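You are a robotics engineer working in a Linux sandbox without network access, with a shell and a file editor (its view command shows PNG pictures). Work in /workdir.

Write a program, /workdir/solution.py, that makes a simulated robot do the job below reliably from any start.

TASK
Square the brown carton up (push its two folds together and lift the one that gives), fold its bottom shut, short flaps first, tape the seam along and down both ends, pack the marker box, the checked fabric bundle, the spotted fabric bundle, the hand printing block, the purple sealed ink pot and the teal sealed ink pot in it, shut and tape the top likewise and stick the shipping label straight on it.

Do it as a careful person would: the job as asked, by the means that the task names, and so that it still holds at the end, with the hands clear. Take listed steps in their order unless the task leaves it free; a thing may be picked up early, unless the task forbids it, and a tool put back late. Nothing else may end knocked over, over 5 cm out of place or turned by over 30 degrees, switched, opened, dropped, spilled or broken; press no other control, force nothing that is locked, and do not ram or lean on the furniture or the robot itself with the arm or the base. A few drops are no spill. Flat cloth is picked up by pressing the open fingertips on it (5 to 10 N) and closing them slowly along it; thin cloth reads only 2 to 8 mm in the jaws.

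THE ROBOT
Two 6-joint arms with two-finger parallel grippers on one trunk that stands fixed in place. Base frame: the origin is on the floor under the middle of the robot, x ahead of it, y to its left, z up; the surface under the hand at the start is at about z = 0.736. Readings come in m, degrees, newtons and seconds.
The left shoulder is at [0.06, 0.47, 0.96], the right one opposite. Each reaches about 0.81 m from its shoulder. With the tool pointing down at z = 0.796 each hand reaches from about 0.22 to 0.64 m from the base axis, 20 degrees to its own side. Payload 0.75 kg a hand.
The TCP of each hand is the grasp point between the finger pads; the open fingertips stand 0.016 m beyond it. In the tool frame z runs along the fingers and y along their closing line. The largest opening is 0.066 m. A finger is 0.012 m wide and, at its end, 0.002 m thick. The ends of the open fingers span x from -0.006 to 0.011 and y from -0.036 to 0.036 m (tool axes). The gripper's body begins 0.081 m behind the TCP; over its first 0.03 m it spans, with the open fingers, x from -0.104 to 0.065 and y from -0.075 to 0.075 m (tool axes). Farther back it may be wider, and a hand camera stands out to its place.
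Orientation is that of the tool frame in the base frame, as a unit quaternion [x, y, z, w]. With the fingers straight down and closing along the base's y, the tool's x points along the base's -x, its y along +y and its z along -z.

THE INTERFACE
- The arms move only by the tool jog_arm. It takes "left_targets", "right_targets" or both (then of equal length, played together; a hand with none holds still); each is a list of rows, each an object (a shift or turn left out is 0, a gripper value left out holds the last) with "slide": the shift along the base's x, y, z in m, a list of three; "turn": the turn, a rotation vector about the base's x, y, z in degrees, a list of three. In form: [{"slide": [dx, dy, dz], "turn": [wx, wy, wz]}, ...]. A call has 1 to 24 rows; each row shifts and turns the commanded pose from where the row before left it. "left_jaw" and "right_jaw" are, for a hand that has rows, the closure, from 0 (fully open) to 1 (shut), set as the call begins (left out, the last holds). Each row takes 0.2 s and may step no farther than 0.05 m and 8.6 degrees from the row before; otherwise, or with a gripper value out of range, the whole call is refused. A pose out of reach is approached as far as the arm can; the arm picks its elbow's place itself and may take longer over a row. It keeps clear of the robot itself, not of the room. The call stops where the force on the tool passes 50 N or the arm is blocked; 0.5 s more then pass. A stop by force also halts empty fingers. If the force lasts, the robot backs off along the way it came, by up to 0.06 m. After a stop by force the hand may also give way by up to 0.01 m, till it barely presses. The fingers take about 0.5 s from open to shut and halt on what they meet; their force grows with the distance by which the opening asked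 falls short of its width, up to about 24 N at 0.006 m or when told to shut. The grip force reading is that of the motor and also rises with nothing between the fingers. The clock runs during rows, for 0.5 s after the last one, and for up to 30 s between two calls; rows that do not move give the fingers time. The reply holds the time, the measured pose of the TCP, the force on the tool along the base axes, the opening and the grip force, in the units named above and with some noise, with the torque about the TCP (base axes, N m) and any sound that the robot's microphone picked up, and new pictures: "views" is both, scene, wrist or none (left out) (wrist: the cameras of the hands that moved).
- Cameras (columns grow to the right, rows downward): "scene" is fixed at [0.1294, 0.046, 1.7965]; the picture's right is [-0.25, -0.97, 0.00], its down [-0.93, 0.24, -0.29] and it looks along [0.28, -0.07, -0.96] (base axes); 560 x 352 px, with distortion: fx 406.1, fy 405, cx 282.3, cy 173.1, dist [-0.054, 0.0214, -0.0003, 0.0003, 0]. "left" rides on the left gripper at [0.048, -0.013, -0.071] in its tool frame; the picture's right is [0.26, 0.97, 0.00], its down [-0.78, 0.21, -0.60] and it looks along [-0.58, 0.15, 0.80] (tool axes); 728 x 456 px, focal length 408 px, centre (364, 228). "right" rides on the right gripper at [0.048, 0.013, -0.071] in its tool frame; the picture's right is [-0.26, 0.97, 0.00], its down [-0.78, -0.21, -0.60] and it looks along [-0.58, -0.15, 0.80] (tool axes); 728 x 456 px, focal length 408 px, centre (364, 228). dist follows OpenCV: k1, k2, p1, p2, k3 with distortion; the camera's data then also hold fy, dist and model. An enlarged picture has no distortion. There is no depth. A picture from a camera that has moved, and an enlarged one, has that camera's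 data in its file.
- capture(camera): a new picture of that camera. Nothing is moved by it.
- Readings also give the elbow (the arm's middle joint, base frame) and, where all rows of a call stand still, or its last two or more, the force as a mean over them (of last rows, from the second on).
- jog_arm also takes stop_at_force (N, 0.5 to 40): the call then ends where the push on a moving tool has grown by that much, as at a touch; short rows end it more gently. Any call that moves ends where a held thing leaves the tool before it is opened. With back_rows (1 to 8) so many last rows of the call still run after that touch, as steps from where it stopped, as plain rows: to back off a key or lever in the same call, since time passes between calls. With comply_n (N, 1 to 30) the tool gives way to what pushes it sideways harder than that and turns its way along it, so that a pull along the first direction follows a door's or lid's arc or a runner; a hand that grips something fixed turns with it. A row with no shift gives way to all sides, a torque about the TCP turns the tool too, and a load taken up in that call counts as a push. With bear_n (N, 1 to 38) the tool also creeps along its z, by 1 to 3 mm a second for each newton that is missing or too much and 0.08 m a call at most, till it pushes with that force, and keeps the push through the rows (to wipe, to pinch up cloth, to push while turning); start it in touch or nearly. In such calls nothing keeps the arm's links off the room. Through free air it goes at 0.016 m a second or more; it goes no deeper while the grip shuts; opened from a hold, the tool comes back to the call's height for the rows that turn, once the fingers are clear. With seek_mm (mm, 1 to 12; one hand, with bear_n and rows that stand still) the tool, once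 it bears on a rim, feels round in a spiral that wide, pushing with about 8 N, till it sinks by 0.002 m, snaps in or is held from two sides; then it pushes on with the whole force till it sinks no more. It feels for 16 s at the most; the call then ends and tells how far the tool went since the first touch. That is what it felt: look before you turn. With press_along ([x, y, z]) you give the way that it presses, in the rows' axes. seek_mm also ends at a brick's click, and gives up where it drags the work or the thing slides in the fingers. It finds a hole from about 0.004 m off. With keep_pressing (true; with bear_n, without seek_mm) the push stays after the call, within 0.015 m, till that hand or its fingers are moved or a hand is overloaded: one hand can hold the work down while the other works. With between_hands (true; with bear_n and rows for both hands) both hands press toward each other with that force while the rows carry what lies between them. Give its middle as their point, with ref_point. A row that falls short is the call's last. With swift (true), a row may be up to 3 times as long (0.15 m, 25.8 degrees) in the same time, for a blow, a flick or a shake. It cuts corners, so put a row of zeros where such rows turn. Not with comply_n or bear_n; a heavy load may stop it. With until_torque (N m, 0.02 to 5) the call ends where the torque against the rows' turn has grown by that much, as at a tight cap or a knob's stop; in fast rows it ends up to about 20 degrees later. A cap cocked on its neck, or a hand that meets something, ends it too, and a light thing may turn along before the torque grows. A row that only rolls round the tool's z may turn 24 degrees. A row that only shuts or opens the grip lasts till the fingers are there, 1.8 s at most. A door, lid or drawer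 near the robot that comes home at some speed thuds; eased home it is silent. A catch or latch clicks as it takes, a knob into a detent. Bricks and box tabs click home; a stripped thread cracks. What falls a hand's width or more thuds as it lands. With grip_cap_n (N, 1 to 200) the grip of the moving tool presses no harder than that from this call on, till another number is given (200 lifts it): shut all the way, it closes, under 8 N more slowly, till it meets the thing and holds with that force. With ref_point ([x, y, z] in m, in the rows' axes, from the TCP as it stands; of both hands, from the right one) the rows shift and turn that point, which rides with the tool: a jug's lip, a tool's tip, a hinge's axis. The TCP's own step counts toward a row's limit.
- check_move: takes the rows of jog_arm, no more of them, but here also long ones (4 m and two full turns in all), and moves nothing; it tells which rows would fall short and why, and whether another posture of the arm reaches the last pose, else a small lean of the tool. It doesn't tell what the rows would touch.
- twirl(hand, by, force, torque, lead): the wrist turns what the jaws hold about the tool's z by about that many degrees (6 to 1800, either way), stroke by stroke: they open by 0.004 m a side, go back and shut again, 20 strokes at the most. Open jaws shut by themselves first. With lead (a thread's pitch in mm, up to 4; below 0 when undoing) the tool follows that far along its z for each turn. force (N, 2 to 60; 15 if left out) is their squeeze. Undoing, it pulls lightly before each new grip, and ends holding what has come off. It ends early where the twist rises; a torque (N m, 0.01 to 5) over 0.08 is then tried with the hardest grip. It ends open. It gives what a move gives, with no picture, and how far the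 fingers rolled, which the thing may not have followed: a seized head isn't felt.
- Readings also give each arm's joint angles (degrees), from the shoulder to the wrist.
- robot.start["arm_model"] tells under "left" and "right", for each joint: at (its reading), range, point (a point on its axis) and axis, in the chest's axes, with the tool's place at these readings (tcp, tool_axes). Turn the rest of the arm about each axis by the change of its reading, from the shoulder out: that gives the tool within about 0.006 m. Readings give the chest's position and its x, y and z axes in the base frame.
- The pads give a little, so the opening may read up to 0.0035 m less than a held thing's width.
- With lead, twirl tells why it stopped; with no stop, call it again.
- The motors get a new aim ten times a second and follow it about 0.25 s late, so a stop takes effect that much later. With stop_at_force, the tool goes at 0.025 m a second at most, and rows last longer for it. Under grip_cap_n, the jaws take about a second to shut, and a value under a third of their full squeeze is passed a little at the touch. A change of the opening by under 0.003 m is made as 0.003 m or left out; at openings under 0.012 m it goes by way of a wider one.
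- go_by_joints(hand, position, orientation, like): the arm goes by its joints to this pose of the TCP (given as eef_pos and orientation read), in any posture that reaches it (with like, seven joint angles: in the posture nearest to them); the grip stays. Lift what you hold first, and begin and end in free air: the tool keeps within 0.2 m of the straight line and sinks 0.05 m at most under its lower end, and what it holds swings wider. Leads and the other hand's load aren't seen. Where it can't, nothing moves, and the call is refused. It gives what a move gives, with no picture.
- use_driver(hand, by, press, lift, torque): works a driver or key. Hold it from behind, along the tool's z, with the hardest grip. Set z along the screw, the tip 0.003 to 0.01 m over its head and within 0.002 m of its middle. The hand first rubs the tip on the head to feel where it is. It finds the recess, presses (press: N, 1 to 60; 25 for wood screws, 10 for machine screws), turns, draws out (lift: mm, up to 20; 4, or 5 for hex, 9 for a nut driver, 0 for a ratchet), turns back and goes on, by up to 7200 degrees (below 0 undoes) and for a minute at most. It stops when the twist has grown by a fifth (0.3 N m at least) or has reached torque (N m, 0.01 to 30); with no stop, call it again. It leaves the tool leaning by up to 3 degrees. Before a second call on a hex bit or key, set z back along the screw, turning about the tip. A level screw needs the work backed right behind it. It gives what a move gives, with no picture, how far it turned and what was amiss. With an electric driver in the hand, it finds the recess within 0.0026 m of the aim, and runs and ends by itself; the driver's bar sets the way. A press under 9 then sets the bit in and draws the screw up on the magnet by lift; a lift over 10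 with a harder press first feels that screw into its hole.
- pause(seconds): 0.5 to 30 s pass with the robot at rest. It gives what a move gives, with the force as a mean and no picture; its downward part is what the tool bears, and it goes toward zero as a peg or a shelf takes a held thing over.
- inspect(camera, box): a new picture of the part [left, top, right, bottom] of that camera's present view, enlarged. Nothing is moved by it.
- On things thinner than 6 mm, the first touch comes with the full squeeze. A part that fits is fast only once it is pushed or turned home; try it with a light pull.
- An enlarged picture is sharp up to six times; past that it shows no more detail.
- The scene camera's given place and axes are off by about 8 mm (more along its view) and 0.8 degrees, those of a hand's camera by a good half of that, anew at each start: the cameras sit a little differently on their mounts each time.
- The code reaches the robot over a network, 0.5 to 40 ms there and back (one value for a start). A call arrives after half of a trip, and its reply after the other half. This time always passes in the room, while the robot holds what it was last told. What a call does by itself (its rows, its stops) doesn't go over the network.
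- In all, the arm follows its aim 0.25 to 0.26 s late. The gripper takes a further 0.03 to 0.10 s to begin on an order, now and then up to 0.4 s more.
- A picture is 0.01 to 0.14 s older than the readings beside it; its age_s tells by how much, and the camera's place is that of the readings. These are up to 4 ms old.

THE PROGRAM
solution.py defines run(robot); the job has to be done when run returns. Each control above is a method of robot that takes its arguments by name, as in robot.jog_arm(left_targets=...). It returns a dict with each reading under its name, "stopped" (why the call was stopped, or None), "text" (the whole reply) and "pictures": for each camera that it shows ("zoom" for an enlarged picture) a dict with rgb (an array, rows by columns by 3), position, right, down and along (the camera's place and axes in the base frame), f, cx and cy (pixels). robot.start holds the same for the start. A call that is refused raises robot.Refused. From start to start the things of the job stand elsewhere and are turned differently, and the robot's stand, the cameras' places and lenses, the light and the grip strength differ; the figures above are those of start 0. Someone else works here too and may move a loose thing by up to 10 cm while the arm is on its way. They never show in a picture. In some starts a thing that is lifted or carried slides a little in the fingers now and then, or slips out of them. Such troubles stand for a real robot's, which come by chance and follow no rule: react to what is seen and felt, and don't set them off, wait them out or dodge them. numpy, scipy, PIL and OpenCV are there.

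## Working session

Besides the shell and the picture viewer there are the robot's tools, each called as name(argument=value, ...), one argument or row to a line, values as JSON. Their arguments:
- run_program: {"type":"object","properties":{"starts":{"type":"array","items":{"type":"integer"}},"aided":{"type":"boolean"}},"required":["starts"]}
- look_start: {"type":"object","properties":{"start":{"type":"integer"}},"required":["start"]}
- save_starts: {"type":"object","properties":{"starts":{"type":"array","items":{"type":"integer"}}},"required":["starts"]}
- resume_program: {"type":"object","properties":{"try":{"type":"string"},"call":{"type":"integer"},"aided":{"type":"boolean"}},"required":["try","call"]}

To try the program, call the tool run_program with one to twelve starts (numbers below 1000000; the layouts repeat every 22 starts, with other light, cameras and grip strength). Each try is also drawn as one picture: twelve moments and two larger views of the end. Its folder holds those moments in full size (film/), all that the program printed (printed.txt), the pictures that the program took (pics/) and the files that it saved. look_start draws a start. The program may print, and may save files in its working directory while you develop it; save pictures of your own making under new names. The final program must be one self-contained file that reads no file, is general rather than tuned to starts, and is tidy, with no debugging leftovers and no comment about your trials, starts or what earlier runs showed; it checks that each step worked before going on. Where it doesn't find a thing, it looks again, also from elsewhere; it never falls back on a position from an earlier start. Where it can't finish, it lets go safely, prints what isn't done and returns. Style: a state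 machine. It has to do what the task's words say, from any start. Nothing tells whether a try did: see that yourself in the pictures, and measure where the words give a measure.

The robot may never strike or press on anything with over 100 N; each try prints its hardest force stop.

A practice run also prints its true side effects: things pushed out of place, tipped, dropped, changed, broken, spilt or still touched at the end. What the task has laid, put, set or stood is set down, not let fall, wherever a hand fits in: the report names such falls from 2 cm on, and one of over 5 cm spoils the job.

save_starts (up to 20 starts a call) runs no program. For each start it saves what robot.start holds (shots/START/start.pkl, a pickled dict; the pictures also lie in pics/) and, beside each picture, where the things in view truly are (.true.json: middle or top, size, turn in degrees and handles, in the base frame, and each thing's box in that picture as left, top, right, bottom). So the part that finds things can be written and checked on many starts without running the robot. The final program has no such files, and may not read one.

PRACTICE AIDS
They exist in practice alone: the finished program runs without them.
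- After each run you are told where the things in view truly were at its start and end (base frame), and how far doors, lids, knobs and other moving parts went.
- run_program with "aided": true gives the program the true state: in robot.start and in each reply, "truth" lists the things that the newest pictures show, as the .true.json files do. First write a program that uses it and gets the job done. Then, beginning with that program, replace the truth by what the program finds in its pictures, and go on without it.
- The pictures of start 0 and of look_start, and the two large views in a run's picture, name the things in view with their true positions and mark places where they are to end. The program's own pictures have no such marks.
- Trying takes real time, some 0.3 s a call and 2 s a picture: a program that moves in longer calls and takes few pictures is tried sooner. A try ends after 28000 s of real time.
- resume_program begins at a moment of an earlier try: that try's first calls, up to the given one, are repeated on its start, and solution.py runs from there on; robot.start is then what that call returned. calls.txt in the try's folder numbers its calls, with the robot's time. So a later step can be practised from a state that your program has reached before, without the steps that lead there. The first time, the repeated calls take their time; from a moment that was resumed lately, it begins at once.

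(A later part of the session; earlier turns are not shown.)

```bash
cd /workdir && cat src/50_carton.py && sed -n 1,330p src/60_job.py
```

```text
# -------------------------------------------------------------- the carton
# Its frame has the origin in the middle of the end that it stands on, x toward the back wall, y along the seam
# toward the left wall and z up the walls. `corner` is the angle between its walls: 2 when flat, 90 when square.

HALF_LONG, HALF_WIDE, WALL, FLAP, BOARD = 0.12, 0.085, 0.101, 0.0855, 0.0035
TUBE = WALL + 2 * FLAP
STRADDLE, LEVERED = 55, 46
CARD = ("card", "tape")
LEFT, RIGHT, BACK, FRONT = range(4)
OPEN_FLAPS, SHUT_FLAPS = (0,) * 4, (90,) * 4


def lying(x, y, table, yaw, corner):
    """The frame of a carton that lies on its front wall, its middle over (x, y) and its bottom toward the robot."""
    away = heading(yaw)
    return Pose(vec(x, y, table + BOARD + HALF_WIDE * sin(corner)) + away * TUBE / 2,
                np.column_stack([UP, np.cross(UP, away), -away]))


class Flap:
    """One of the four upper flaps; its fold is 0 when it stands in line with its wall and 90 when it is shut."""

    def __init__(self, hinge, inward, up, half_length):
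        self.hinge, self.inward, self.up, self.half_length = hinge, inward, up, half_length
        self.axis = np.cross(up, inward)

    def outward(self, fold):
        return self.up * sin(fold) - self.inward * cos(fold)

    def point(self, fold, radius, along):
        """A point of its outer face."""
        return (self.hinge + self.axis * along + radius * (self.up * cos(fold) + self.inward * sin(fold))
                + BOARD * self.outward(fold))

    def sheet(self, fold, length):
        outer = [self.point(fold, radius, along) for radius in (0, length) for along in (-self.half_length, self.half_length)]
        return np.vstack([outer, outer - BOARD * self.outward(fold)])

    def torque(self, fold):
        """About what it takes to crease it (N m)."""
        return np.interp(fold, [0, 5, 22, 55, 75, 90], [0, 1.8, 3.2, 3.9, 3.9, 3.2]) * self.half_length


class Carton(namedtuple("Carton", "pose corner upright")):
    """The carton as it was last seen; it is upright once it stands on its shut bottom."""

    @property
    def rim(self):
        return WALL + (BOARD if self.upright else FLAP)

    @property
    def lid(self):
        """The frame in the middle of the shut flaps' upper face."""
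        return self.pose.moved((self.rim + 0.0015) * UP)

    @property
    def middle(self):
        return self.pose.at(0, 0, (self.rim + FLAP) / 2)

    def sheared(self, corner):
        """The carton as it would stand at another corner angle while its back wall is held."""
        shift = HALF_WIDE * (heading(self.corner - 90) - heading(corner - 90))
        return Carton(self.pose.moved(self.pose.R @ shift), corner, self.upright)

    @property
    def flaps(self):
        across = heading(self.corner - 90)
        ends = [(sign * HALF_LONG * Y - BOARD * UP, -sign * heading(self.corner), HALF_WIDE) for sign in (1, -1)]
        sides = [(sign * HALF_WIDE * across, -sign * X, HALF_LONG) for sign in (1, -1)]
        return [Flap(self.pose.at(*(hinge + self.rim * UP)), self.pose.R @ inward, self.pose.R[:, 2], half_length)
                for hinge, inward, half_length in ends + sides]

    def pinch(self, side):
        """The right hand's pose on the upright back (1) or front (-1) flap."""
        return self.lid.then(tip_at(vec(side * (HALF_WIDE + BOARD / 2), -0.04, FLAP - 0.035), pitched(Y, 36)))

    def back_pinch(self, bend):
        """The right hand's pose on the back flap with its camera upward, and with that flap bent in."""
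        hand = tip_at(vec(HALF_WIDE + BOARD / 2, -0.04, self.rim + FLAP - 0.04), frame(vec(0, sin(30), -cos(30)), X))
        return self.pose.then(hand.swung(vec(HALF_WIDE, 0, self.rim), Y, -bend))

    def pieces(self, folds=OPEN_FLAPS):
        pieces = [flap.sheet(fold, FLAP) for flap, fold in zip(self.flaps, folds)]
        walls = [flap.sheet(0, -self.pose.local(flap.hinge)[2]) for flap in self.flaps]
        return pieces + ([np.vstack(walls)] if self.upright else walls)


def flat_carton(x, y, yaw, table):
    return [np.vstack(Carton(lying(x, y, table, yaw, 2), 2, False).pieces())]


def straddle(crease, yaw, corner, gap=0.0):
    """Tool poses (left, right) in which the open jaws straddle the two folds of a carton that rests on a crease."""
    left = heading(yaw + 90)
    front = atan2(HALF_WIDE * sin(corner), HALF_LONG + HALF_WIDE * cos(corner)) * np.interp(corner, [2, 20], [0, 1])
    front += np.interp(corner, [70, 120], [0, 8])
    end = corner - front
    spread = np.interp(corner, [2, 45, 90], [12, 14, 25])
    poses = []
    for side, length, lower, upper in ((1, 2 * HALF_LONG, front, end), (-1, 2 * HALF_WIDE, end, front)):
        out, tilt = side * left, upper + spread
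        fold = crease + length * (out * cos(lower) + UP * sin(lower))
        tip = fold + out * gap - UP * np.interp(corner, [2, 20], [0.0015 if side > 0 else 0.003, 0])
        axes = frame(-out * sin(tilt) - UP * cos(tilt), left * cos(tilt) - side * UP * sin(tilt))
        poses.append(tip_at(tip, axes, side * WIDE / 2))
    return poses


def standing_track(q, carton, end):
    """The right arm's joint track that turns the pinched carton to another frame, just clear of the table."""
    start, square = carton.sheared(90).pose, Carton(placed(0, 0, 0, 0), 90, carton.upright)
    corners = np.vstack(square.sheared(min(carton.corner + 16, 90)).pieces())
    middle, final, track = corners.mean(0), posture(-1, end.moved(0.012 * UP).then(square.back_pinch(-7))), []
    for done in np.linspace(0, 1, 37)[1:]:
        even = q + (final - q) * done
        held = square.back_pinch(np.interp(done, [0, 0.3, 1], [-18, -4, -7])).inverse()
        wanted = start.at(*middle) * (1 - done) + end.at(*middle) * done
        wanted[2] = end.p[2] + np.interp(done, [0, 0.2, 0.5, 1], [0, 0, 0.018, 0.012])

        def miss(arm_joints):
            tube = tool_pose(-1, np.r_[arm_joints, even[3:]]).then(held)
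            return np.r_[tube.at(*middle)[:2], tube.points(corners)[:, 2].min()] - wanted

        track.append(np.r_[optimize.least_squares(miss, even[:3]).x, even[3:]])
    return track


def touching(point, outward, axes, aside=0.0):
    """The tool pose in which the edge of a fingertip rests on a face at a point."""
    return tip_at(point + outward * (np.abs(outward @ axes) @ vec(0.006, 0.0012, 0)), axes, aside)


def at_corners(side, pose, gap=0.0):
    """A hand's pose with its open jaws astride the back left or the front right edge of a carton."""
    skew = 18 + 0.45 * pose.yaw
    way = -side * heading(90 - skew)
    between = side * (vec(HALF_WIDE + BOARD, HALF_LONG + BOARD, 0) - WIDE / 2 * heading(skew)) + 0.125 * UP
    return pose.then(tip_at(between - 0.003 * way + side * gap * heading(60), pitched(way, 55)))


def at_ends(side, pivot, gap=0.0):
    """A hand's pose with its shut fingers on an end wall; their ends only grip when they meet it nearly square."""
    outward = side * Y
    return pivot.then(touching((HALF_LONG + BOARD + gap) * outward, outward, pitched(-outward, 83)))


class Stroke(namedtuple("Stroke", "arm flap radius along axes aside", defaults=[0.0])):
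    """How a fingertip folds a flap: where it touches the flap, and how the hand is held."""

    def point(self, fold):
        return self.flap.point(fold, self.radius, self.along)

    def pose(self, fold, gap=0.0):
        outward = self.flap.outward(fold)
        return touching(self.point(fold) + gap * outward, outward, self.axes, self.aside)

    def force(self, fold):
        return self.flap.torque(fold) / self.radius


# ----------------------------------------------------------------- the job

def raised(side, q, height):
    """The posture with the wrist that much higher, drawn in if need be, and with its joints unchanged."""
    wrist = linkage(side, q)[2][3] + height * UP - shoulder(side)
    surplus = max(norm(level(wrist)) - math.sqrt(0.575 ** 2 - wrist[2] ** 2), 0)
    return np.r_[posture(side, tool_pose(side, q).moved(height * UP - surplus * unit(level(wrist))))[:3], q[3:]]


class Job:
    """A state machine: each state is a method that does one step, checks it and returns the next state."""

    def __init__(self, robot):
        self.rig = Rig(robot)
        self.left, self.right = self.rig.arms
        self.goods, self.gun, self.label = goods(), tape_gun(), shipping_label()
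        self.table = TABLE
        self.edge = self.carton = self.crease_site = self.folding_sites = self.taping_sites = None
        self.gun_in_hand = self.gun_rest = self.pick = self.slant = None
        self.crease_strength = 1.1
        self.tries = Counter()

    def run(self):
        state = self.get_ready
        while state:
            state = self.step(state)

    def step(self, state):
        try:
            return state()
        except Trouble as trouble:
            print(f"{state.__name__}: {trouble}")
            self.tries[state.__name__] += 1
            return self.remedy(state) if self.tries[state.__name__] < 4 else None

    def remedy(self, state):
        if state in (self.take_good, self.stow_good):
            return self.leave_good

    # ---- looking

    def park(self, *arms):
        for arm in arms:
            arm.relax()
        self.rig.swing({arm: PARKED for arm in arms})

    def rise(self, arm, height=0.23):
        """Raise a hand's fingertips straight up to a height above the table."""
        arm.relax()
        rise = self.table + height - arm.goal.at(*TIP)[2]
        if rise > 0:
            steps = np.linspace(0, rise, int(rise / 0.015) + 2)[1:]
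            self.rig.play({arm: [raised(arm.side, arm.goal_q, step) for step in steps]})

    def withdraw(self, *arms):
        """Let go, back away and park, one hand after the other."""
        for arm in arms:
            arm.relax()
            if np.abs(arm.goal_q - PARKED).max() > 5:
                self.rig.grip({arm: min(arm.opening + 0.016, WIDE)}, grip_cap_n=200)
                clear = arm.goal.moved(0.01 * UP - 0.04 * arm.goal.R[:, 2])
                if ease(joints_for(arm.side, clear, arm.goal_q)[0]) > -6:
                    self.rig.move({arm: clear}, speed=0.05)
                self.rise(arm, 0.32)
                self.park(arm)
            self.rig.go_by_joints(arm, PARKED)

    def views_of_table(self, arm, near):
        """One view after another: from above, then from a free hand in other postures."""
        if near:
            yield self.rig.overlook(near.p, 0.2)
        for y in (0.35, 0, 0.6, -0.35):
            yield self.rig.overlook(vec(0.48, y * arm.side, self.table), 0.26)
        for q in SURVEY[[13, 4, 12, 6]]:
            self.rig.swing({arm: q})
            view = self.rig.look(arm)
            self.park(arm)
            yield view

    def find(self, thing, arm, height=0.0):
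        for view in self.views_of_table(arm, thing.pose):
            pose = thing.search(view, arm.table + height)
            if pose:
                close = self.rig.overlook(pose.at(*thing.middle), 0.07 + norm(thing.high - thing.low) / 2)
                thing.pose = thing.refine([view, close], pose)
                return
        raise Trouble(f"the {thing.name} is not to be seen")

    @staticmethod
    def confirm(thing, view, within=0.012):
        """Make sure, with a hand about to take a thing, that it still lies where it was seen."""
        pose = thing.refine([view], thing.pose)
        shift = norm(pose.at(*thing.middle) - thing.pose.at(*thing.middle))
        if share(view, thing.colours, outline(view, thing.at(pose))) < 0.2 or shift > within:
            raise Trouble(f"the {thing.name} has been moved")

    def confirm_carton(self, folds=OPEN_FLAPS):
        """The same for the carton, however it stands or lies."""
        middle = self.carton.middle
        view = self.rig.overlook(middle, 0.25)

        def pieces(x, y, yaw):
            return self.carton._replace(pose=self.carton.pose.swung(middle, UP, yaw).moved(vec(x, y, 0))).pieces(folds)

        x, y, yaw = fit([view], CARD, pieces, (0, 0, 0), (0.01, 0.01, 4), stiffness=100)
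        if math.hypot(x, y) > 0.009 or abs(yaw) > 4:
            raise Trouble("the carton has been moved")

    def check_carton(self, view, pieces):
        region = outline(view, pieces)
        bare = cv2.erode(np.uint8(view.painted("table")), np.ones((7, 7), np.uint8))
        if share(view, CARD, region) < 0.3 or bare[region > 0].mean() > 0.03:
            raise Trouble("the carton is not as it should be")

    def see_flat_carton(self):
        view = self.rig.overlook(vec(0.45, 0, self.table), 0.4)
        spots = blobs(view, ("card",), self.table, 0.35)
        if not len(spots):
            raise Trouble("the carton is not to be seen")
        x, y, yaw = fit([view], ("card",), lambda *place: flat_carton(*place, self.table), (*spots[0, :2], 0), (0.03, 0.03, 12))
        self.carton = Carton(lying(x, y, self.table, yaw, 2), 2, False)
        self.check_carton(view, self.carton.pieces())
        return view

    def see_lying_carton(self, middle, *corner):
        def carton(x, y, yaw, corner=90):
            return Carton(lying(x, y, self.table, yaw, max(corner, 2)), max(corner, 2), self.carton.upright)

        view = self.rig.overlook(middle, 0.28)
        self.carton = carton(*fit([view], CARD, lambda *numbers: carton(*numbers).pieces(),
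                                  (*middle[:2], 0, *corner), (0.02, 0.02, 6, 8)[:3 + len(corner)]))
        self.check_carton(view, self.carton.pieces())

    def see_carton(self, folds=OPEN_FLAPS, sheared=False):
        """Find the standing carton near where it was."""
        def carton(x, y, yaw, corner=90):
            return Carton(placed(x, y, self.table, yaw), corner, self.carton.upright)

        view, count = self.rig.overlook(self.carton.middle, 0.23), 3 + sheared
        if sheared:
            self.carton = max(map(self.carton.sheared, range(15, 100, 5)),
                              key=lambda option: np.vdot(view.evidence(CARD), outline(view, option.pieces(folds))))
        guess, steps = (*self.carton.pose.p[:2], self.carton.pose.yaw, self.carton.corner), (0.012, 0.012, 5, 6)
        self.carton = carton(*fit([view], CARD, lambda *numbers: carton(*numbers).pieces(folds), guess[:count], steps[:count]))
        self.check_carton(view, self.carton.pieces(folds))
        return view

    # ---- getting ready

    def get_ready(self):
        rig = self.rig
        for arm in rig.arms:
            rig.go_by_joints(arm, PARKED)
        hand_views = calibrate(rig)
        view = self.see_flat_carton()
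        guess = (*self.carton.middle[:2], bearing(-self.carton.pose.R[:, 2]), TABLE)
        self.table = fit([view] + hand_views[6:12] + hand_views[20:26], ("card",), flat_carton, guess, (0.004, 0.004, 1, 0.006))[3] + 0.002
        self.left.table = self.right.table = self.table
        self.edge = table_edge(view, self.table)
        return self.take_stock

    def take_stock(self):
        """Find all things, and choose where the carton is to stand."""
        for thing in self.goods:
            self.find(thing, self.left)
        self.find(self.gun, self.right, GUN_HEIGHT)
        self.find(self.label, self.right, LABEL_HEIGHT)
        edge = self.edge.at(0, -self.edge.p[1] - 0.08, 0)[0]
        ahead = np.clip(edge + 0.075, 0.41, 0.45) - shoulder(-1)[0]
        self.taping_sites = []
        for reach in (0.548, 0.575):
            aside = min(math.sqrt(reach ** 2 - ahead ** 2), 0.43)
            self.taping_sites.append(placed(*(shoulder(-1)[:2] + (ahead, aside)), self.table, atan2(aside, ahead)))

        def room(y):
            crease = vec(0.45, y, self.table + BOARD)
            folds = crease + np.array(list(itertools.product(np.linspace(-0.14, 0.14, 15), (-2 * HALF_WIDE, 2 * HALF_LONG), [0])))
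            return min(self.room(folds), self.room_at_folds(crease, 0), 0.03) - 0.01 * abs(y + 0.05)

        self.crease_site = vec(0.45, max(np.arange(-0.15, 0.03, 0.005), key=room), BOARD)
        ahead = np.clip(edge + 0.1, 0.385, 0.42)
        self.folding_sites = [placed(ahead, min(self.crease_site[1], -0.045), self.table, -4),
                              placed(ahead, 0.6 * (ahead - 0.385), self.table, 2)]
        return self.line_up

    def room(self, points, but=None):
        """How far some points keep from the loose things on the table."""
        return clearance(points, [piece for thing in (*self.goods, self.gun) if thing is not but for piece in thing.at(thing.pose)])

    def room_at_folds(self, crease, yaw):
        return self.room(np.vstack([pose.points(hand_points(WIDE)) for pose in straddle(crease, yaw, 2, 0.008)]))

    # ---- opening the carton

    def feel_table(self, poses):
        """Lower the outer fingertips onto the table and note its height for each hand."""
        for depth in np.arange(0.003, 0.02, 0.0025):
            self.rig.move({arm: pose.moved(-depth * UP) for arm, pose in poses.items()}, speed=0.02)
            for arm in poses:
                arm.table = arm.pose.at(*arm.push_point)[2]
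            poses = {arm: pose for arm, pose in poses.items() if arm.lag()[2] > -0.004}
            if not poses:
                break
        felt = [arm.table for arm in self.rig.arms]
        if poses or np.abs(np.subtract(felt, self.table)).max() > 0.0075:
            self.left.table = self.right.table = self.table
            raise Trouble("the fingers did not come down on the table")
        self.table = np.mean(felt)

    def at_folds(self, crease, yaw, corner=2, gap=0.0):
        return {arm: pose.moved(arm.table * UP) for arm, pose in zip(self.rig.arms, straddle(crease, yaw, corner, gap))}

    def squeeze(self, stations, force, seat=0, speed=0.06):
        """Push the folds together, and toward the crease that the carton rests on, while the hands go through
        stations (crease, yaw, corner); gives their distance."""
        arms, poses = self.rig.arms, [self.at_folds(*station) for station in stations]
        crease, yaw = stations[-1][:2]
        for arm in arms:
            down_the_wall = unit(crease + arm.table * UP - poses[-1][arm].at(*arm.push_point))
            arm.push = seat * down_the_wall - arm.side * force * heading(yaw + 90)
        self.rig.move({arm: [pose[arm] for pose in poses] for arm in arms}, speed=speed)
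        return norm(np.subtract(*(arm.pose.at(*arm.push_point) for arm in arms)))

    def line_up(self):
        """Take the flat carton between the hands, where they have room, and slide it straight before the robot."""
        rig, arms, site = self.rig, self.rig.arms, self.crease_site
        self.see_flat_carton()
        yaw = bearing(-self.carton.pose.R[:, 2])
        crease = level(self.carton.middle) - (HALF_LONG - HALF_WIDE) * heading(yaw + 90) + BOARD * UP

        def room(along):
            places = (crease + along * heading(yaw), yaw), (site + along * X, 0)
            return min(0.012, *(self.room_at_folds(p + self.table * UP, turn) for p, turn in places)) - 0.02 * abs(along)

        along = max(np.arange(-0.1, 0.041, 0.01), key=room)
        crease, end = crease + along * heading(yaw), site + along * X
        for arm in arms:
            arm.push_point = TIP + arm.side * WIDE / 2 * Y
        over = self.at_folds(crease + 0.1 * UP, yaw, gap=0.008)
        rig.swing({arm: posture(arm.side, pose) for arm, pose in over.items()}, jaws=dict.fromkeys(arms, WIDE))
        rig.settle(*arms, within=0.002)
        self.confirm_carton()
        rig.move(self.at_folds(crease + 0.01 * UP, yaw, gap=0.008), speed=0.06)
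        rig.settle(*arms)
        self.feel_table({arm: pose.moved((arm.table - pose.at(*arm.push_point)[2]) * UP) for arm, pose in over.items()})
        rig.move(self.at_folds(crease + 0.001 * UP, yaw, gap=0.008), speed=0.02)
        rig.move(self.at_folds(crease, yaw), speed=0.02)
        self.squeeze([(crease, yaw)], 4)
        span = self.squeeze([(crease + (end - crease) * done, yaw * (1 - done)) for done in np.linspace(0.2, 1, 5)], 4, speed=0.03)
        if abs(span - 2 * (HALF_LONG + HALF_WIDE)) > 0.009:
            raise Trouble("the carton is not between the hands")
        for arm in arms:
            arm.relax()
        for place in (end, site):
            rig.move(self.at_folds(place, 0, gap=0.005), speed=0.04)
        return self.square_up

    def square_up(self):
        """Push the two folds together, lift them until the carton is past square, and lay it down again."""
        rig, arms = self.rig, self.rig.arms

        def squeeze(corners, force, seat=0):
            return self.squeeze([(self.crease_site, 0, corner) for corner in corners], force, seat)

        rig.settle(*arms)
        flat = [squeeze([2], force) for force in (0, 6, 13, 19)][-1]
        for corner, force in ((5, 19), (7, 19), (10, 19), (14, 16), (18, 13)):
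            squeeze([corner], force)
        if flat - squeeze([22], 10) < 0.003:
            squeeze([14, 7, 2], 5)
            raise Trouble("the folds do not give")
        squeeze([30, 38], 5, 5)
        for corners in ([50, 62], [70, 78], [87], [96], [105], [96, 87, 78], [64, 50, 40]):
            squeeze(corners, 2, 8)
            if any(arm.lag() @ unit(arm.push) < -0.008 for arm in arms):
                break
        for arm in arms:
            arm.relax()
        rig.move({arm: [arm.goal.moved(vec(0, 0.02 * arm.side, 0)), arm.goal.moved(vec(0, 0.06 * arm.side, 0.025))] for arm in arms}, speed=0.05)
        rig.move({arm: arm.goal.moved(0.13 * UP) for arm in arms})
        self.park(*arms)
        self.see_lying_carton(self.crease_site + vec(0, 0.05, self.table + 0.05), 33)
        return self.stand_up

    def stand_up(self):
        """Take the lying carton by the upper flap of its near end and stand it on its far end."""
        rig, right = self.rig, self.right
        square = self.carton.sheared(90)
        pinch = square.back_pinch(-28)
        pinch = pinch.moved((square.back_pinch(0).p[2] - pinch.p[2]) * UP)
        before = pinch.moved(-0.055 * pinch.R[:, 2])
        rig.swing({right: posture(-1, before.moved(0.1 * UP), -1)}, jaws={right: 0.056})
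        rig.move({right: before})
        self.confirm_carton()
        rig.move({right: pinch}, speed=0.08)
        rig.grip({right: SHUT})
        self.check_pinch(right)
        rig.move({right: square.back_pinch(-18)}, speed=0.05)
        site = self.folding_sites[self.carton.upright]
        site = site.moved((right.table - site.p[2]) * UP)
        rig.cross(right, standing_track(right.goal_q, self.carton, site))
        rig.settle(right)
        self.carton = square._replace(pose=site)
        rig.move({right: [self.carton.back_pinch(0).moved(height * UP) for height in (0.008, -0.002)]}, speed=0.03)
        self.check_pinch(right)
        self.see_carton(sheared=not self.carton.upright)
        return self.let_go if self.carton.upright else self.push_square

    @staticmethod
    def check_pinch(arm):
        if not 0.0012 < arm.opening < 0.008:
            raise Trouble(f"the {arm.name} hand does not hold the flap")

    # ---- folding the flaps

    def bend(self, stroke, folds, brace=None):
        """Fold a flap with the force that its crease takes, while the other hand braces the carton against it."""
        arm = stroke.arm
        for fold in folds:
            outward, force = stroke.flap.outward(fold), stroke.force(fold) * self.crease_strength
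            arm.push_point, arm.push = TIP + stroke.aside * Y, -force * outward
            goals, ways = {arm: stroke.pose(fold)}, {arm: -outward}
            if brace:
                brace.push_point, brace.push = brace.goal.local(stroke.point(fold)), force * level(outward)
                goals[brace], ways[brace] = brace.goal, level(outward)
            self.rig.move(goals, speed=0.04)
            lack = sum(hand.lag() @ way for hand, way in ways.items()) / sum((hand.give(way) for hand, way in ways.items()), 0.001)
            self.crease_strength = np.clip(self.crease_strength + 0.6 * lack / stroke.force(max(fold, 20)), 0.55, 1.7)
```

```bash
cd /workdir && sed -n 330,840p src/60_job.py
```

```text
            self.crease_strength = np.clip(self.crease_strength + 0.6 * lack / stroke.force(max(fold, 20)), 0.55, 1.7)
        if brace:
            brace.relax()

    def brace(self):
        """Hold the standing carton by its back flap."""
        rig, right = self.rig, self.right
        self.see_carton(sheared=not self.carton.upright)
        pinch = self.carton.back_pinch(0)
        over = pinch.moved(self.carton.pose.R @ vec(0, -0.035, 0.06))
        rig.swing({right: posture(-1, over.moved(self.carton.pose.R @ vec(-0.03, -0.065, 0.01)))}, jaws={right: 0.046})
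        rig.move({right: over}, speed=0.08)
        rig.settle(right, within=0.002)
        self.confirm_carton()
        rig.move({right: pinch}, speed=0.06)
        rig.grip({right: SHUT})
        self.check_pinch(right)
        return self.push_square

    def push_square(self):
        """The open tube springs back askew: push it square with the finger that is to fold its left flap."""
        rig, left = self.rig, self.left
        gap = 0.025 + 0.105 * max(cos(self.carton.corner) / sin(self.carton.corner), 0)
        self.carton = self.carton.sheared(90)
        stroke = self.left_stroke(0.105)
        rig.swing({left: posture(1, stroke.pose(0, gap).moved(0.08 * UP), -1)}, jaws={left: -2 * stroke.aside})
        if self.carton.upright:
            stroke = self.left_stroke()
        rig.move({left: stroke.pose(0, gap)}, speed=0.08)
        rig.settle(left)
        if not self.carton.upright:
            rig.move({left: stroke.pose(2, -0.001)}, speed=0.05)
            self.see_carton(sheared=True)
            if abs(self.carton.corner - 90) > 9:
                raise Trouble("the carton is not square")
            self.carton = self.carton.sheared(90)
        return self.fold_left

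    def left_stroke(self, lever=0.025):
        """The front finger on the left flap, this far from the back wall."""
        flap = self.carton.flaps[LEFT]
        return Stroke(self.left, flap, 0.05, HALF_WIDE - lever, pitched(flap.inward, STRADDLE), -0.026)

    def fold_left(self):
        """Shut the left flap from so near the back wall that the push just keeps the tube square. The jaws then
        stand astride the back flap, and pinch it."""
        rig, left, right, stroke = self.rig, self.left, self.right, self.left_stroke()
        for lever, fold in ((0.025, 0),) if self.carton.upright else ((0.05, 2), (0.032, 5)):
            self.bend(self.left_stroke(lever), [fold], right)
        self.bend(stroke, (15, 30, 45, 60, 75), right)
        left.push = left.push * 0.6
        rig.move({left: stroke.pose(87), right: right.goal}, speed=0.04)
        rig.settle(left, within=0.002, gain=0.5)
        rig.grip({left: SHUT})
        self.check_pinch(left)
        left.relax()
        rig.grip({left: SHUT, right: 0.046})
        rig.move({right: [right.goal.moved(self.carton.pose.R @ shift) for shift in (vec(0, -0.035, 0.06), vec(-0.03, -0.1, 0.07))]}, speed=0.08)
        self.park(right)
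        self.see_carton((80, 0, 0, 0), sheared=True)
        return self.fold_right

    def fold_right(self):
        """Shut the right flap, and lever the back flap over both short ones so that it holds them down."""
        rig, left, right, axes = self.rig, self.left, self.right, self.carton.pose.R
        stroke = Stroke(right, self.carton.flaps[RIGHT], 0.06, 0.02, axes @ pitched(Y, 64))
        rig.swing({right: posture(-1, stroke.pose(0, 0.02).moved(0.07 * UP))}, jaws={right: SHUT})
        rig.move({right: [stroke.pose(0, 0.02), stroke.pose(0, 0.003)]}, speed=0.08)
        self.bend(stroke, (15, 30, 45, 60, 75, 88), left)
        back = self.carton.flaps[BACK]
        left.push_point, left.push, pinch = left.goal.local(back.hinge), -6 * UP, left.goal
        for fold, torque in ((20, 0.5), (LEVERED, 0.6)):
            left.twist = torque * back.axis
            rig.move({left: pinch.swung(back.hinge, back.axis, fold)}, speed=0.04)
        self.check_pinch(left)
        right.relax()
        rig.move({right: [right.goal.moved(axes @ shift) for shift in (vec(0, -0.02, 0.025), vec(-0.01, -0.08, 0.04), vec(-0.01, -0.08, 0.11))]}, speed=0.08)
        return self.carry_over

    def carry_over(self):
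        """Carry the carton by its long flaps to where the tape gun can get round it."""
        rig, left, right = self.rig, self.left, self.right
        self.see_carton((88, 88, LEVERED, 0))
        site, pinch = self.taping_sites[self.carton.upright], self.carton.pinch(-1)
        rig.move({right: pinch.moved(0.06 * UP)}, jaws={right: 0.036})
        rig.move({right: pinch}, speed=0.06)
        rig.grip({right: SHUT})
        self.check_pinch(right)
        start = self.carton.pose
        site = site.moved((start.p[2] - site.p[2]) * UP)
        way = [start.toward(site, done).moved(0.008 * UP) for done in np.linspace(0, 1, 7)] + [site]
        left.relax()
        rig.move({arm: [pose.then(start.inverse().then(arm.goal)) for pose in way] for arm in rig.arms}, speed=0.05)
        left.relax(-6 * UP)
        rig.hold(left)
        self.check_pinch(left)
        rig.grip({right: 0.036})
        rig.move({right: [right.goal.moved(0.055 * UP), right.goal.moved(site.R @ vec(-0.04, 0, 0.055))]}, speed=0.08)
        self.carton = self.carton._replace(pose=site)
        self.see_carton((88, 88, LEVERED, 0))
        return self.fold_front

    def fold_front(self):
        rig, left, right = self.rig, self.left, self.right
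        stroke = Stroke(right, self.carton.flaps[FRONT], 0.062, -0.04, self.carton.pose.R @ pitched(heading(35), 50))
        rig.move({right: [stroke.pose(0, 0.03).moved(0.03 * UP), stroke.pose(0, 0.02), stroke.pose(0, 0.002)]}, speed=0.1, jaws={right: SHUT})
        self.bend(stroke, range(15, 91, 15), left)
        right.relax(-18 * UP)
        rig.hold(left, right, rows=2)
        return self.fold_back

    def fold_back(self):
        """Let the back flap go, shut it from outside and hold both long flaps down with the left hand."""
        rig, left, right = self.rig, self.left, self.right
        back = self.carton.flaps[BACK]
        rig.move({left: left.goal.swung(back.hinge, back.axis, 22 - LEVERED)}, speed=0.05)
        rig.grip({left: 0.036})
        rig.move({left: [left.goal.moved(self.carton.pose.R @ vec(-0.012, 0.075, height)) for height in (0.04, 0.07)]}, speed=0.08)
        self.see_carton((90, 90, 21, 90))
        axes = self.carton.pose.R
        stroke = Stroke(left, self.carton.flaps[BACK], 0.066, -0.05, axes @ pitched(-Y, 35), 0.019)
        rig.swing({left: posture(1, stroke.pose(15, 0.01).moved(axes @ vec(0, 0.16, 0.06)))}, speed=0.1)
        rig.move({left: [stroke.pose(15, 0.01).moved(axes @ vec(0, 0.05, 0.05)), stroke.pose(15, 0.01)]}, speed=0.08)
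        self.bend(stroke, (45, 60, 75, 90))
        left.push_point = TIP
        left.relax(-15 * UP)
        right.relax()
        rig.hold(left, right, rows=2)
        rig.move({right: right.goal.moved(axes @ vec(-0.03, -0.05, 0.08))})
        self.park(right)
        self.see_carton(SHUT_FLAPS)
        return self.take_gun

    # ---- taping

    def take_gun(self):
        rig, right = self.rig, self.right
        self.find(self.gun, right, GUN_HEIGHT)
        grip = self.gun.pose.then(GUN_GRIP)

        def merit(option):
            turn, bend = option
            postures = [posture(-1, grip.swung(grip.p, UP, turn).moved(height * UP), bend) for height in (0, 0.05)]
            return min(6, *(min(ease(q), 110 - abs(q[3] - 30)) for q in postures)) - 0.3 * abs(turn)

        turn, bend = max(itertools.product(range(-12, 13, 2), (1, -1)), key=merit)
        grip = grip.swung(grip.p, UP, turn)
        over = posture(-1, grip.moved(0.05 * UP), bend)
        rig.swing({right: raised(-1, over, 0.15)}, jaws={right: 0.045})
        rig.swing({right: over})
        rig.settle(right)
        self.confirm(self.gun, rig.look(right))
        rig.move({right: grip.moved(0.022 * UP)}, speed=0.05)
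        rig.move({right: grip}, speed=0.012)
        rig.grip({right: SHUT})
        self.check_gun()
        self.gun_rest, self.gun_in_hand = over, gun_held()
        rig.move({right: grip.moved(0.05 * UP)}, speed=0.05)
        rig.swing({right: raised(-1, over, 0.2)}, speed=0.12)
        return self.tape_near_end

    def see_gun_in_hand(self):
        """Show the gun to the left hand and to the camera above, and find how it sits in the fingers."""
        rig, right = self.rig, self.right
        rig.swing({right: posture(-1, self.gun_hand(-0.17, 0.025, 0).moved(0.03 * self.carton.pose.R[:, 0]))}, speed=0.1)
        self.check_gun()
        views = [rig.look(self.left), rig.overlook(right.pose.at(*self.gun_in_hand.p), 0.15)]

        def tape(*slip):
            return [right.pose.then(gun_held(*slip)).points(piece) for piece in GUN_TAPE]

        slip = fit(views, ("tape",), tape, (1.5, 0, 0), (3, 0.004, 0.002), stiffness=30, doubt=0.25)
        print("slip", slip)
        self.gun_in_hand = gun_held(*slip)

    def check_gun(self):
        if abs(self.right.opening - HANDLE) > 0.004:
            raise Trouble("the tape gun is not held by its handle")

    def gun_hand(self, y, z, lean):
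        return self.carton.lid.then(gun_taping(y, z, lean)).then(self.gun_in_hand.inverse())

    def move_gun(self, *stations, push=(0, 0, 0), speed=0.05):
        self.right.push_point, self.right.push = self.gun_in_hand.p, self.carton.pose.R @ vec(*push)
        self.rig.move({self.right: [self.gun_hand(*station) for station in stations]}, speed=speed)

    def lay_tape(self, start, end, toward, force):
        """Set the roller on the carton and roll it to another station; gives how often tape was heard to run off."""
        rig, right = self.rig, self.right
        way, before = vec(0, *np.subtract(end, start)[:2]), rig.sounds["rip"]
        for index, station in enumerate(np.linspace(start, end, round(norm(way) / 0.01) + 1)):
            if index == 0 or right.lag() @ self.carton.pose.R @ unit(way) > 0.014:
                self.move_gun(station - 0.009 * vec(*toward[1:], 0))
                rig.settle(right, within=0.002, gain=0.7)
            self.move_gun(station, push=force * (toward + 0.2 * unit(way) * (index > 0)), speed=0.03)
        return rig.sounds["rip"] - before

    def tape_near_end(self):
        self.see_gun_in_hand()
        wall = -HALF_LONG - BOARD - ROLLER
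        self.move_gun((wall - 0.016, 0, -5))
        self.lay_tape((wall, -0.042, -5), (wall, -0.009, -5), Y, 5)
        self.move_gun((wall - 0.002, 0.02, -5))
        return self.tape_seam

    def tape_seam(self):
        """Tape half of the seam, which then holds the flaps, and the rest with the left hand out of the way."""
        rig, left, lid = self.rig, self.left, self.carton.lid
        self.lay_tape((-0.108, ROLLER, -7), (0.01, ROLLER, -7), -UP, 6)
        steady = lid.then(touching(vec(0.066, 0.088, 0), UP, pitched(heading(-150), 42)))
        left.relax()
        rig.move({left: left.goal.moved(0.01 * UP)}, speed=0.03)
        rig.move({left: [left.goal.moved(lid.R @ vec(0.01, 0.05, 0.04)), steady.moved(0.015 * UP)]}, jaws={left: SHUT})
        rig.move({left: steady}, speed=0.04)
        left.push = -16 * UP
        rig.hold(left)
        self.move_gun((0.01, 0.04, -7))
        self.flip_wrist(self.gun_hand(0.01, 0.04, 14))
        self.lay_tape((0.015, ROLLER, 14), (0.114, ROLLER, 14), -UP, 6)
        return self.tape_far_end

    def flip_wrist(self, goal):
        """Bend the right wrist the other way while the roller stays put; its joints cannot roll the whole seam."""
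        right, roller = self.right, self.gun_in_hand.p
        start, end = right.goal_q, posture(-1, goal, -1)
        roll = (start[3] + start[5] + end[3] + end[5]) / 2
        bends = start[3:], (start[3], 8, roll - start[3]), (start[3], -8, roll - start[3]), (end[3], -8, roll - end[3]), end[3:]
        wrists = np.vstack([np.linspace(*bends[:2], 8), np.linspace(*bends[2:4], 20), np.linspace(*bends[3:], 8)])
        track = [np.r_[optimize.least_squares(lambda q: tool_pose(-1, np.r_[q, wrist]).at(*roller) - goal.at(*roller),
                                              start[:3]).x, wrist] for wrist in wrists]
        self.rig.play({right: track[:8]})
        self.rig.go_by_joints(right, track[8])
        self.rig.play({right: track[8:]})
        self.rig.settle(right)

    def tape_far_end(self):
        wall = HALF_LONG + BOARD + ROLLER
        self.move_gun((0.11, 0.02, 14), (wall + 0.004, 0.02, 25), (wall + 0.004, 0, 52))
        self.lay_tape((wall, -0.015, 55), (wall, -0.041, 55), -Y, 5)
        self.move_gun((wall, -0.038, 38), push=-2 * Y)
        self.move_gun((wall + 0.015, -0.04, 30), (wall + 0.015, 0.03, 25))
        self.move_gun((0.08, 0.1, 14), speed=0.1)
        return self.put_gun_back

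    def put_gun_back(self):
        rig, left, right = self.rig, self.left, self.right
        left.relax()
        rig.move({left: [left.goal.moved(0.01 * UP), left.goal.moved(self.carton.pose.R @ vec(0, 0.05, 0.08))]}, speed=0.08)
        over = self.gun_rest
        rig.swing({right: raised(-1, over, 0.2), left: PARKED}, speed=0.12)
        rig.swing({right: over}, speed=0.12)
        rig.settle(right)
        rig.move({right: right.goal.moved(-0.026 * UP)}, speed=0.04)
        rig.move({right: right.goal.moved(-0.019 * UP)}, speed=0.012)
        rig.grip({right: 0.045})
        rig.move({right: right.goal.moved(0.05 * UP)}, speed=0.08)
        rig.swing({right: raised(-1, over, 0.15)})
        self.park(right)
        return self.check_tape

    def check_tape(self):
        """All along the seam, the lid has to look different from the bare card on either side."""
        view, lid = self.see_carton(SHUT_FLAPS), self.carton.lid

        def shade(y, low, high):
            points = [(side * x, y + along, 0) for side in (1, -1) for x in np.linspace(low, high, 6) for along in (-0.003, 0, 0.003)]
            columns, rows = np.int32(view.project(lid.points(points))).T
            return np.median(view.shades[rows, columns], axis=0)

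        contrast = [norm(shade(y, 0.004, 0.014) - shade(y, 0.045, 0.07)) for y in np.arange(-0.11, 0.111, 0.02)]
        print("   contrast", np.round(contrast, 2))
        if min(contrast) < 0.08:
            raise Trouble("the tape does not cover the seam")
        return self.take_label if self.carton.upright else self.turn_straight

    # ---- turning the carton over

    def carry_between(self, hold, way, push, bend):
        """Take the carton between the hands, as `hold` places them, through a list of frames and let it go."""
        rig, arms = self.rig, self.rig.arms

        def hands(pose, gap=0.0):
            return {arm: hold(arm.side, pose, gap) for arm in arms}

        rig.swing({arm: posture(arm.side, pose, bend) for arm, pose in hands(way[0].moved(0.11 * UP), 0.03).items()})
        self.confirm_carton(SHUT_FLAPS)
        rig.move(hands(way[0], 0.015), speed=0.1)
        rig.settle(*arms, within=0.002)
        rig.move(hands(way[0]), speed=0.02)
        for pose in way:
            for arm in arms:
                arm.push_point, arm.push = TIP, arm.side * pose.R @ push
            rig.move(hands(pose), speed=0.04)
        for arm in arms:
            arm.relax()
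        rig.move(hands(way[-1], 0.02), speed=0.03)
        rig.move(hands(way[-1].moved(0.1 * UP), 0.03))
        self.park(*arms)

    def turn_straight(self):
        """Turn the carton on the table until its front faces the robot."""
        start, end = self.carton.pose, placed(self.folding_sites[0].p[0], -0.05, self.table, 8)
        self.rig.grip(dict.fromkeys(self.rig.arms, WIDE))
        self.carry_between(at_corners, [start.toward(end, done) for done in np.linspace(0, 1, 6)], -3 * heading(50), 1)
        self.carton = self.carton._replace(pose=end)
        self.see_carton(SHUT_FLAPS)
        return self.lay_over

    def lay_over(self):
        """Lift the carton between two fingertips near its front, so that it swings onto its back, and lay it down."""
        ahead, height = 0.064, 0.124
        start = self.carton.pose.then(placed(-ahead, 0, height, 0))
        end = placed(0.42, -0.05, self.table + HALF_WIDE + BOARD + ahead, 0)
        top = start.toward(end, 0.7)
        self.rig.grip(dict.fromkeys(self.rig.arms, SHUT))
        self.carry_between(at_ends, [start, top.moved((self.table + 0.21 - top.p[2]) * UP), end], -4.5 * Y, -1)
        self.carton = self.carton._replace(upright=True)
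        self.see_lying_carton(end.at(TUBE / 2 - FLAP - height, 0, -ahead))
        return self.stand_up

    # ---- packing

    def let_go(self):
        rig, right = self.rig, self.right
        rig.grip({right: 0.046})
        rig.move({right: [right.goal.moved(self.carton.pose.R @ shift) for shift in (vec(0, -0.035, 0.06), vec(-0.03, -0.1, 0.07))]}, speed=0.08)
        self.park(right)
        return self.take_good

    def choose_grip(self, good):
        """The hand's pose on a good that is easy to reach and keeps clear of all round it."""
        hand, carton = hand_points(good.gape), [np.vstack(self.carton.pieces())]

        def grip(turn, skew, roll):
            return good.pose.then(placed(0, 0, 0, turn)).then(good.grip(skew, roll))

        def merit(option):
            pose, (_, skew, roll) = grip(*option), option
            q = posture(1, pose)
            handy = min(ease(q), 3) - 0.3 * abs(skew) - 0.6 * abs(roll) - 0.01 * abs(q[5] + 40)
            if handy < -25:
                return handy - 100
            return handy + 1500 * min(self.room(pose.points(hand), good), clearance(pose.points(hand), carton) - 0.006, 0.004)

        skews, rolls = (range(-20, 21, 5), range(-8, 9, 4)) if good.period > 15 else ([0], [0])
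        return grip(*max(itertools.product(range(0, 360, good.period), skews, rolls), key=merit))

    def take_good(self):
        rig, left, good = self.rig, self.left, self.goods[0]
        self.see_carton()
        self.find(good, left)
        grip = self.pick = self.choose_grip(good)
        over = posture(1, grip.moved(0.045 * UP))
        rig.swing({left: raised(1, over, 0.17)}, jaws={left: good.gape})
        rig.swing({left: over})
        rig.settle(left)
        self.confirm(good, rig.look(left))
        rig.move({left: grip}, speed=0.05)
        rig.settle(left, within=0.002, tries=1)
        rig.grip({left: SHUT}, grip_cap_n=10)
        self.check_good()
        rig.move({left: grip.moved(0.045 * UP)}, speed=0.05)
        self.check_good()
        rig.swing({left: raised(1, over, 0.19)}, speed=0.12)
        return self.stow_good

    def leave_good(self):
        """Put back what the left hand still holds, and clear the view."""
        rig, left = self.rig, self.left
        if left.holds:
            if norm(left.goal.p - self.pick.p) > 0.06:
                over = posture(1, self.pick.moved(0.045 * UP))
                self.rise(left)
                rig.swing({left: raised(1, over, 0.19)}, speed=0.12)
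                rig.swing({left: over}, speed=0.12)
            rig.move({left: self.pick}, speed=0.04)
            rig.grip({left: self.goods[0].gape})
        self.withdraw(left)
        return self.take_good

    def check_good(self):
        if abs(self.left.opening - self.goods[0].width + 0.002) > 0.006:
            raise Trouble(f"the {self.goods[0].name} is not in the hand")

    def stow_good(self):
        rig, left, good, carton = self.rig, self.left, self.goods[0], self.carton.pose
        hand = carton.then(good.stowed())
        inward = carton.R @ (-0.25 * good.slot.p[1] * Y)
        entry = tip_at(carton.at(0, 0.025 - good.along, 0.23), carton.R @ pitched(-Y, good.lean + 12))
        rig.swing({left: posture(1, entry)}, speed=0.12)
        self.confirm_carton()
        rig.move({left: hand.moved(inward + 0.12 * UP)}, speed=0.06)
        rig.settle(left)
        self.check_good()
        for height in (0.09, 0.07, 0.05, 0.03, 0.01):
            rig.move({left: hand.moved(inward * min(1, height / 0.1) + height * UP)}, speed=0.05)
            if height > 0.02 and left.lag()[2] < -0.01:
                raise Trouble("the hand does not go into the carton")
        rig.move({left: hand.moved(-0.001 * UP)}, speed=0.02)
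        rig.settle(left, within=0.002, tries=1)
        self.check_good()
        rig.grip({left: good.width + 0.009}, grip_cap_n=200)
        rig.move({left: [hand.moved(inward * 0.5 + 0.05 * UP), hand.moved(inward + 0.12 * UP), entry]}, speed=0.07)
        self.park(left)
        self.goods.pop(0)
        self.tries.clear()
        return self.take_good if self.goods else self.brace

    # ---- labelling

    def take_label(self):
        """Pinch the end of the label that stands out from the feeder, and peel it off."""
        rig, right = self.rig, self.right
        self.see_carton(SHUT_FLAPS)
        self.find(self.label, right, LABEL_HEIGHT)
        label = self.label.pose

        def before(slant, bend):
            return posture(-1, label.then(label_grip(slant).moved(-0.035 * heading(slant))), bend)

        self.slant, bend = max(itertools.product(range(55, 81, 5), (1, -1)),
                               key=lambda way: min(ease(before(*way)), 0) + 0.4 * way[0] - way[1])
        grip, near = label.then(label_grip(self.slant)), before(self.slant, bend)
        rig.swing({right: raised(-1, near, 0.2)}, jaws={right: 0.026})
        rig.swing({right: near})
        rig.settle(right)
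        self.confirm(self.label, rig.overlook(label.p, 0.14), 0.004)
        rig.move({right: grip}, speed=0.04)
        rig.settle(right, tries=1)
        rig.grip({right: SHUT})
        rig.move({right: [grip.moved(label.R @ shift) for shift in (vec(-0.01, 0, 0.01), vec(-0.02, 0, 0.07))]}, speed=0.03)
        self.see_label_in_hand()
        rig.swing({right: raised(-1, right.goal_q, 0.19)}, speed=0.12)
        return self.lay_label

    def see_label_in_hand(self):
        """The hand's pose in the frame of the label that hangs from it."""
        grip = label_grip(self.slant)
        held = self.right.pose.then(grip.inverse())
        view = self.rig.overlook(held.p, 0.12)

        def pieces(x, y, yaw):
            return [held.then(placed(x, y, 0, yaw)).points(piece) for piece in hanging_label()]

        x, y, yaw = fit([view], self.label.colours, pieces, (0, 0, 0), (0.005, 0.005, 5), doubt=0.4)
        if share(view, self.label.colours, outline(view, pieces(x, y, yaw))) < 0.5 or math.hypot(x, y) > 0.014:
            raise Trouble("the label does not hang from the fingers")
        return grip if math.hypot(x, y) < 0.004 and abs(yaw) < 3 else placed(x, y, 0, yaw).inverse().then(grip)

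    @property
    def label_place(self):
        """On the front flap, along the seam; farther from the robot where the wrist needs the room."""
        return self.carton.lid.then(placed(-0.0445, 0.0018 * (self.slant - 80), 0, -90))

    def lay_label(self):
        """Let the hanging end of the label down on the carton, then the rest."""
        rig, right, place = self.rig, self.right, self.label_place
        way = [place.then(placed(*shift, 0)) for shift in ((0.013, 0.004, 0.07), (0.01, 0.004, 0.045), (0.001, 0.002, 0.025), (-0.003, 0.002, 0.011))]
        over = posture(-1, way[0].then(label_grip(self.slant)), -1)
        rig.swing({right: raised(-1, over, 0.14)}, speed=0.15)
        rig.swing({right: over}, speed=0.1)
        rig.settle(right)
        self.confirm_carton(SHUT_FLAPS)
        grip = self.see_label_in_hand()
        rig.move({right: way[0].then(grip)}, speed=0.03)
        rig.settle(right)
        rig.move({right: [pose.then(grip) for pose in way[1:]]}, speed=0.025)
        return self.press_label

    def press_label(self):
        """Hold the label down while the right hand slips out, and press it on all over."""
        rig, left, right, place = self.rig, self.left, self.right, self.label_place

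        def fingers(along, height=0.0):
            return place.then(touching(vec(along, 0, height), UP, pitched(heading(-20), 37)))

        def press(along):
            left.relax()
            rig.move({left: [left.goal.moved(0.006 * UP), fingers(along, 0.012)]}, speed=0.08)
            left.push_point, left.push = TIP, -8 * UP
            rig.move({left: fingers(along)}, speed=0.02)

        rig.swing({left: raised(1, posture(1, fingers(0.01)), 0.08)}, jaws={left: 0.03})
        press(0.01)
        rig.move({right: right.goal.moved(0.003 * UP)}, speed=0.01, jaws={right: 0.01})
        rig.move({right: right.goal.moved(place.R @ vec(-0.012, -0.03, 0))}, speed=0.02)
        rig.move({right: right.goal.moved(place.R @ vec(0.02, -0.03, 0.12))}, speed=0.08)
        self.park(right)
        for along in (0.047, 0.029, -0.01, -0.029, -0.047):
            press(along)
        self.withdraw(left)
        return self.check_label

    def check_label(self):
        self.see_carton(SHUT_FLAPS)
        lid = self.carton.lid
        label = self.label.search(self.rig.overlook(lid.p, 0.16), lid.p[2], lid.p)
        if not label or abs(wrap(label.yaw - lid.yaw, 90)) > 6 or norm(label.p - self.label_place.p) > 0.03:
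            raise Trouble("the label is not straight on the carton")


def run(robot):
    Job(robot).run()
```

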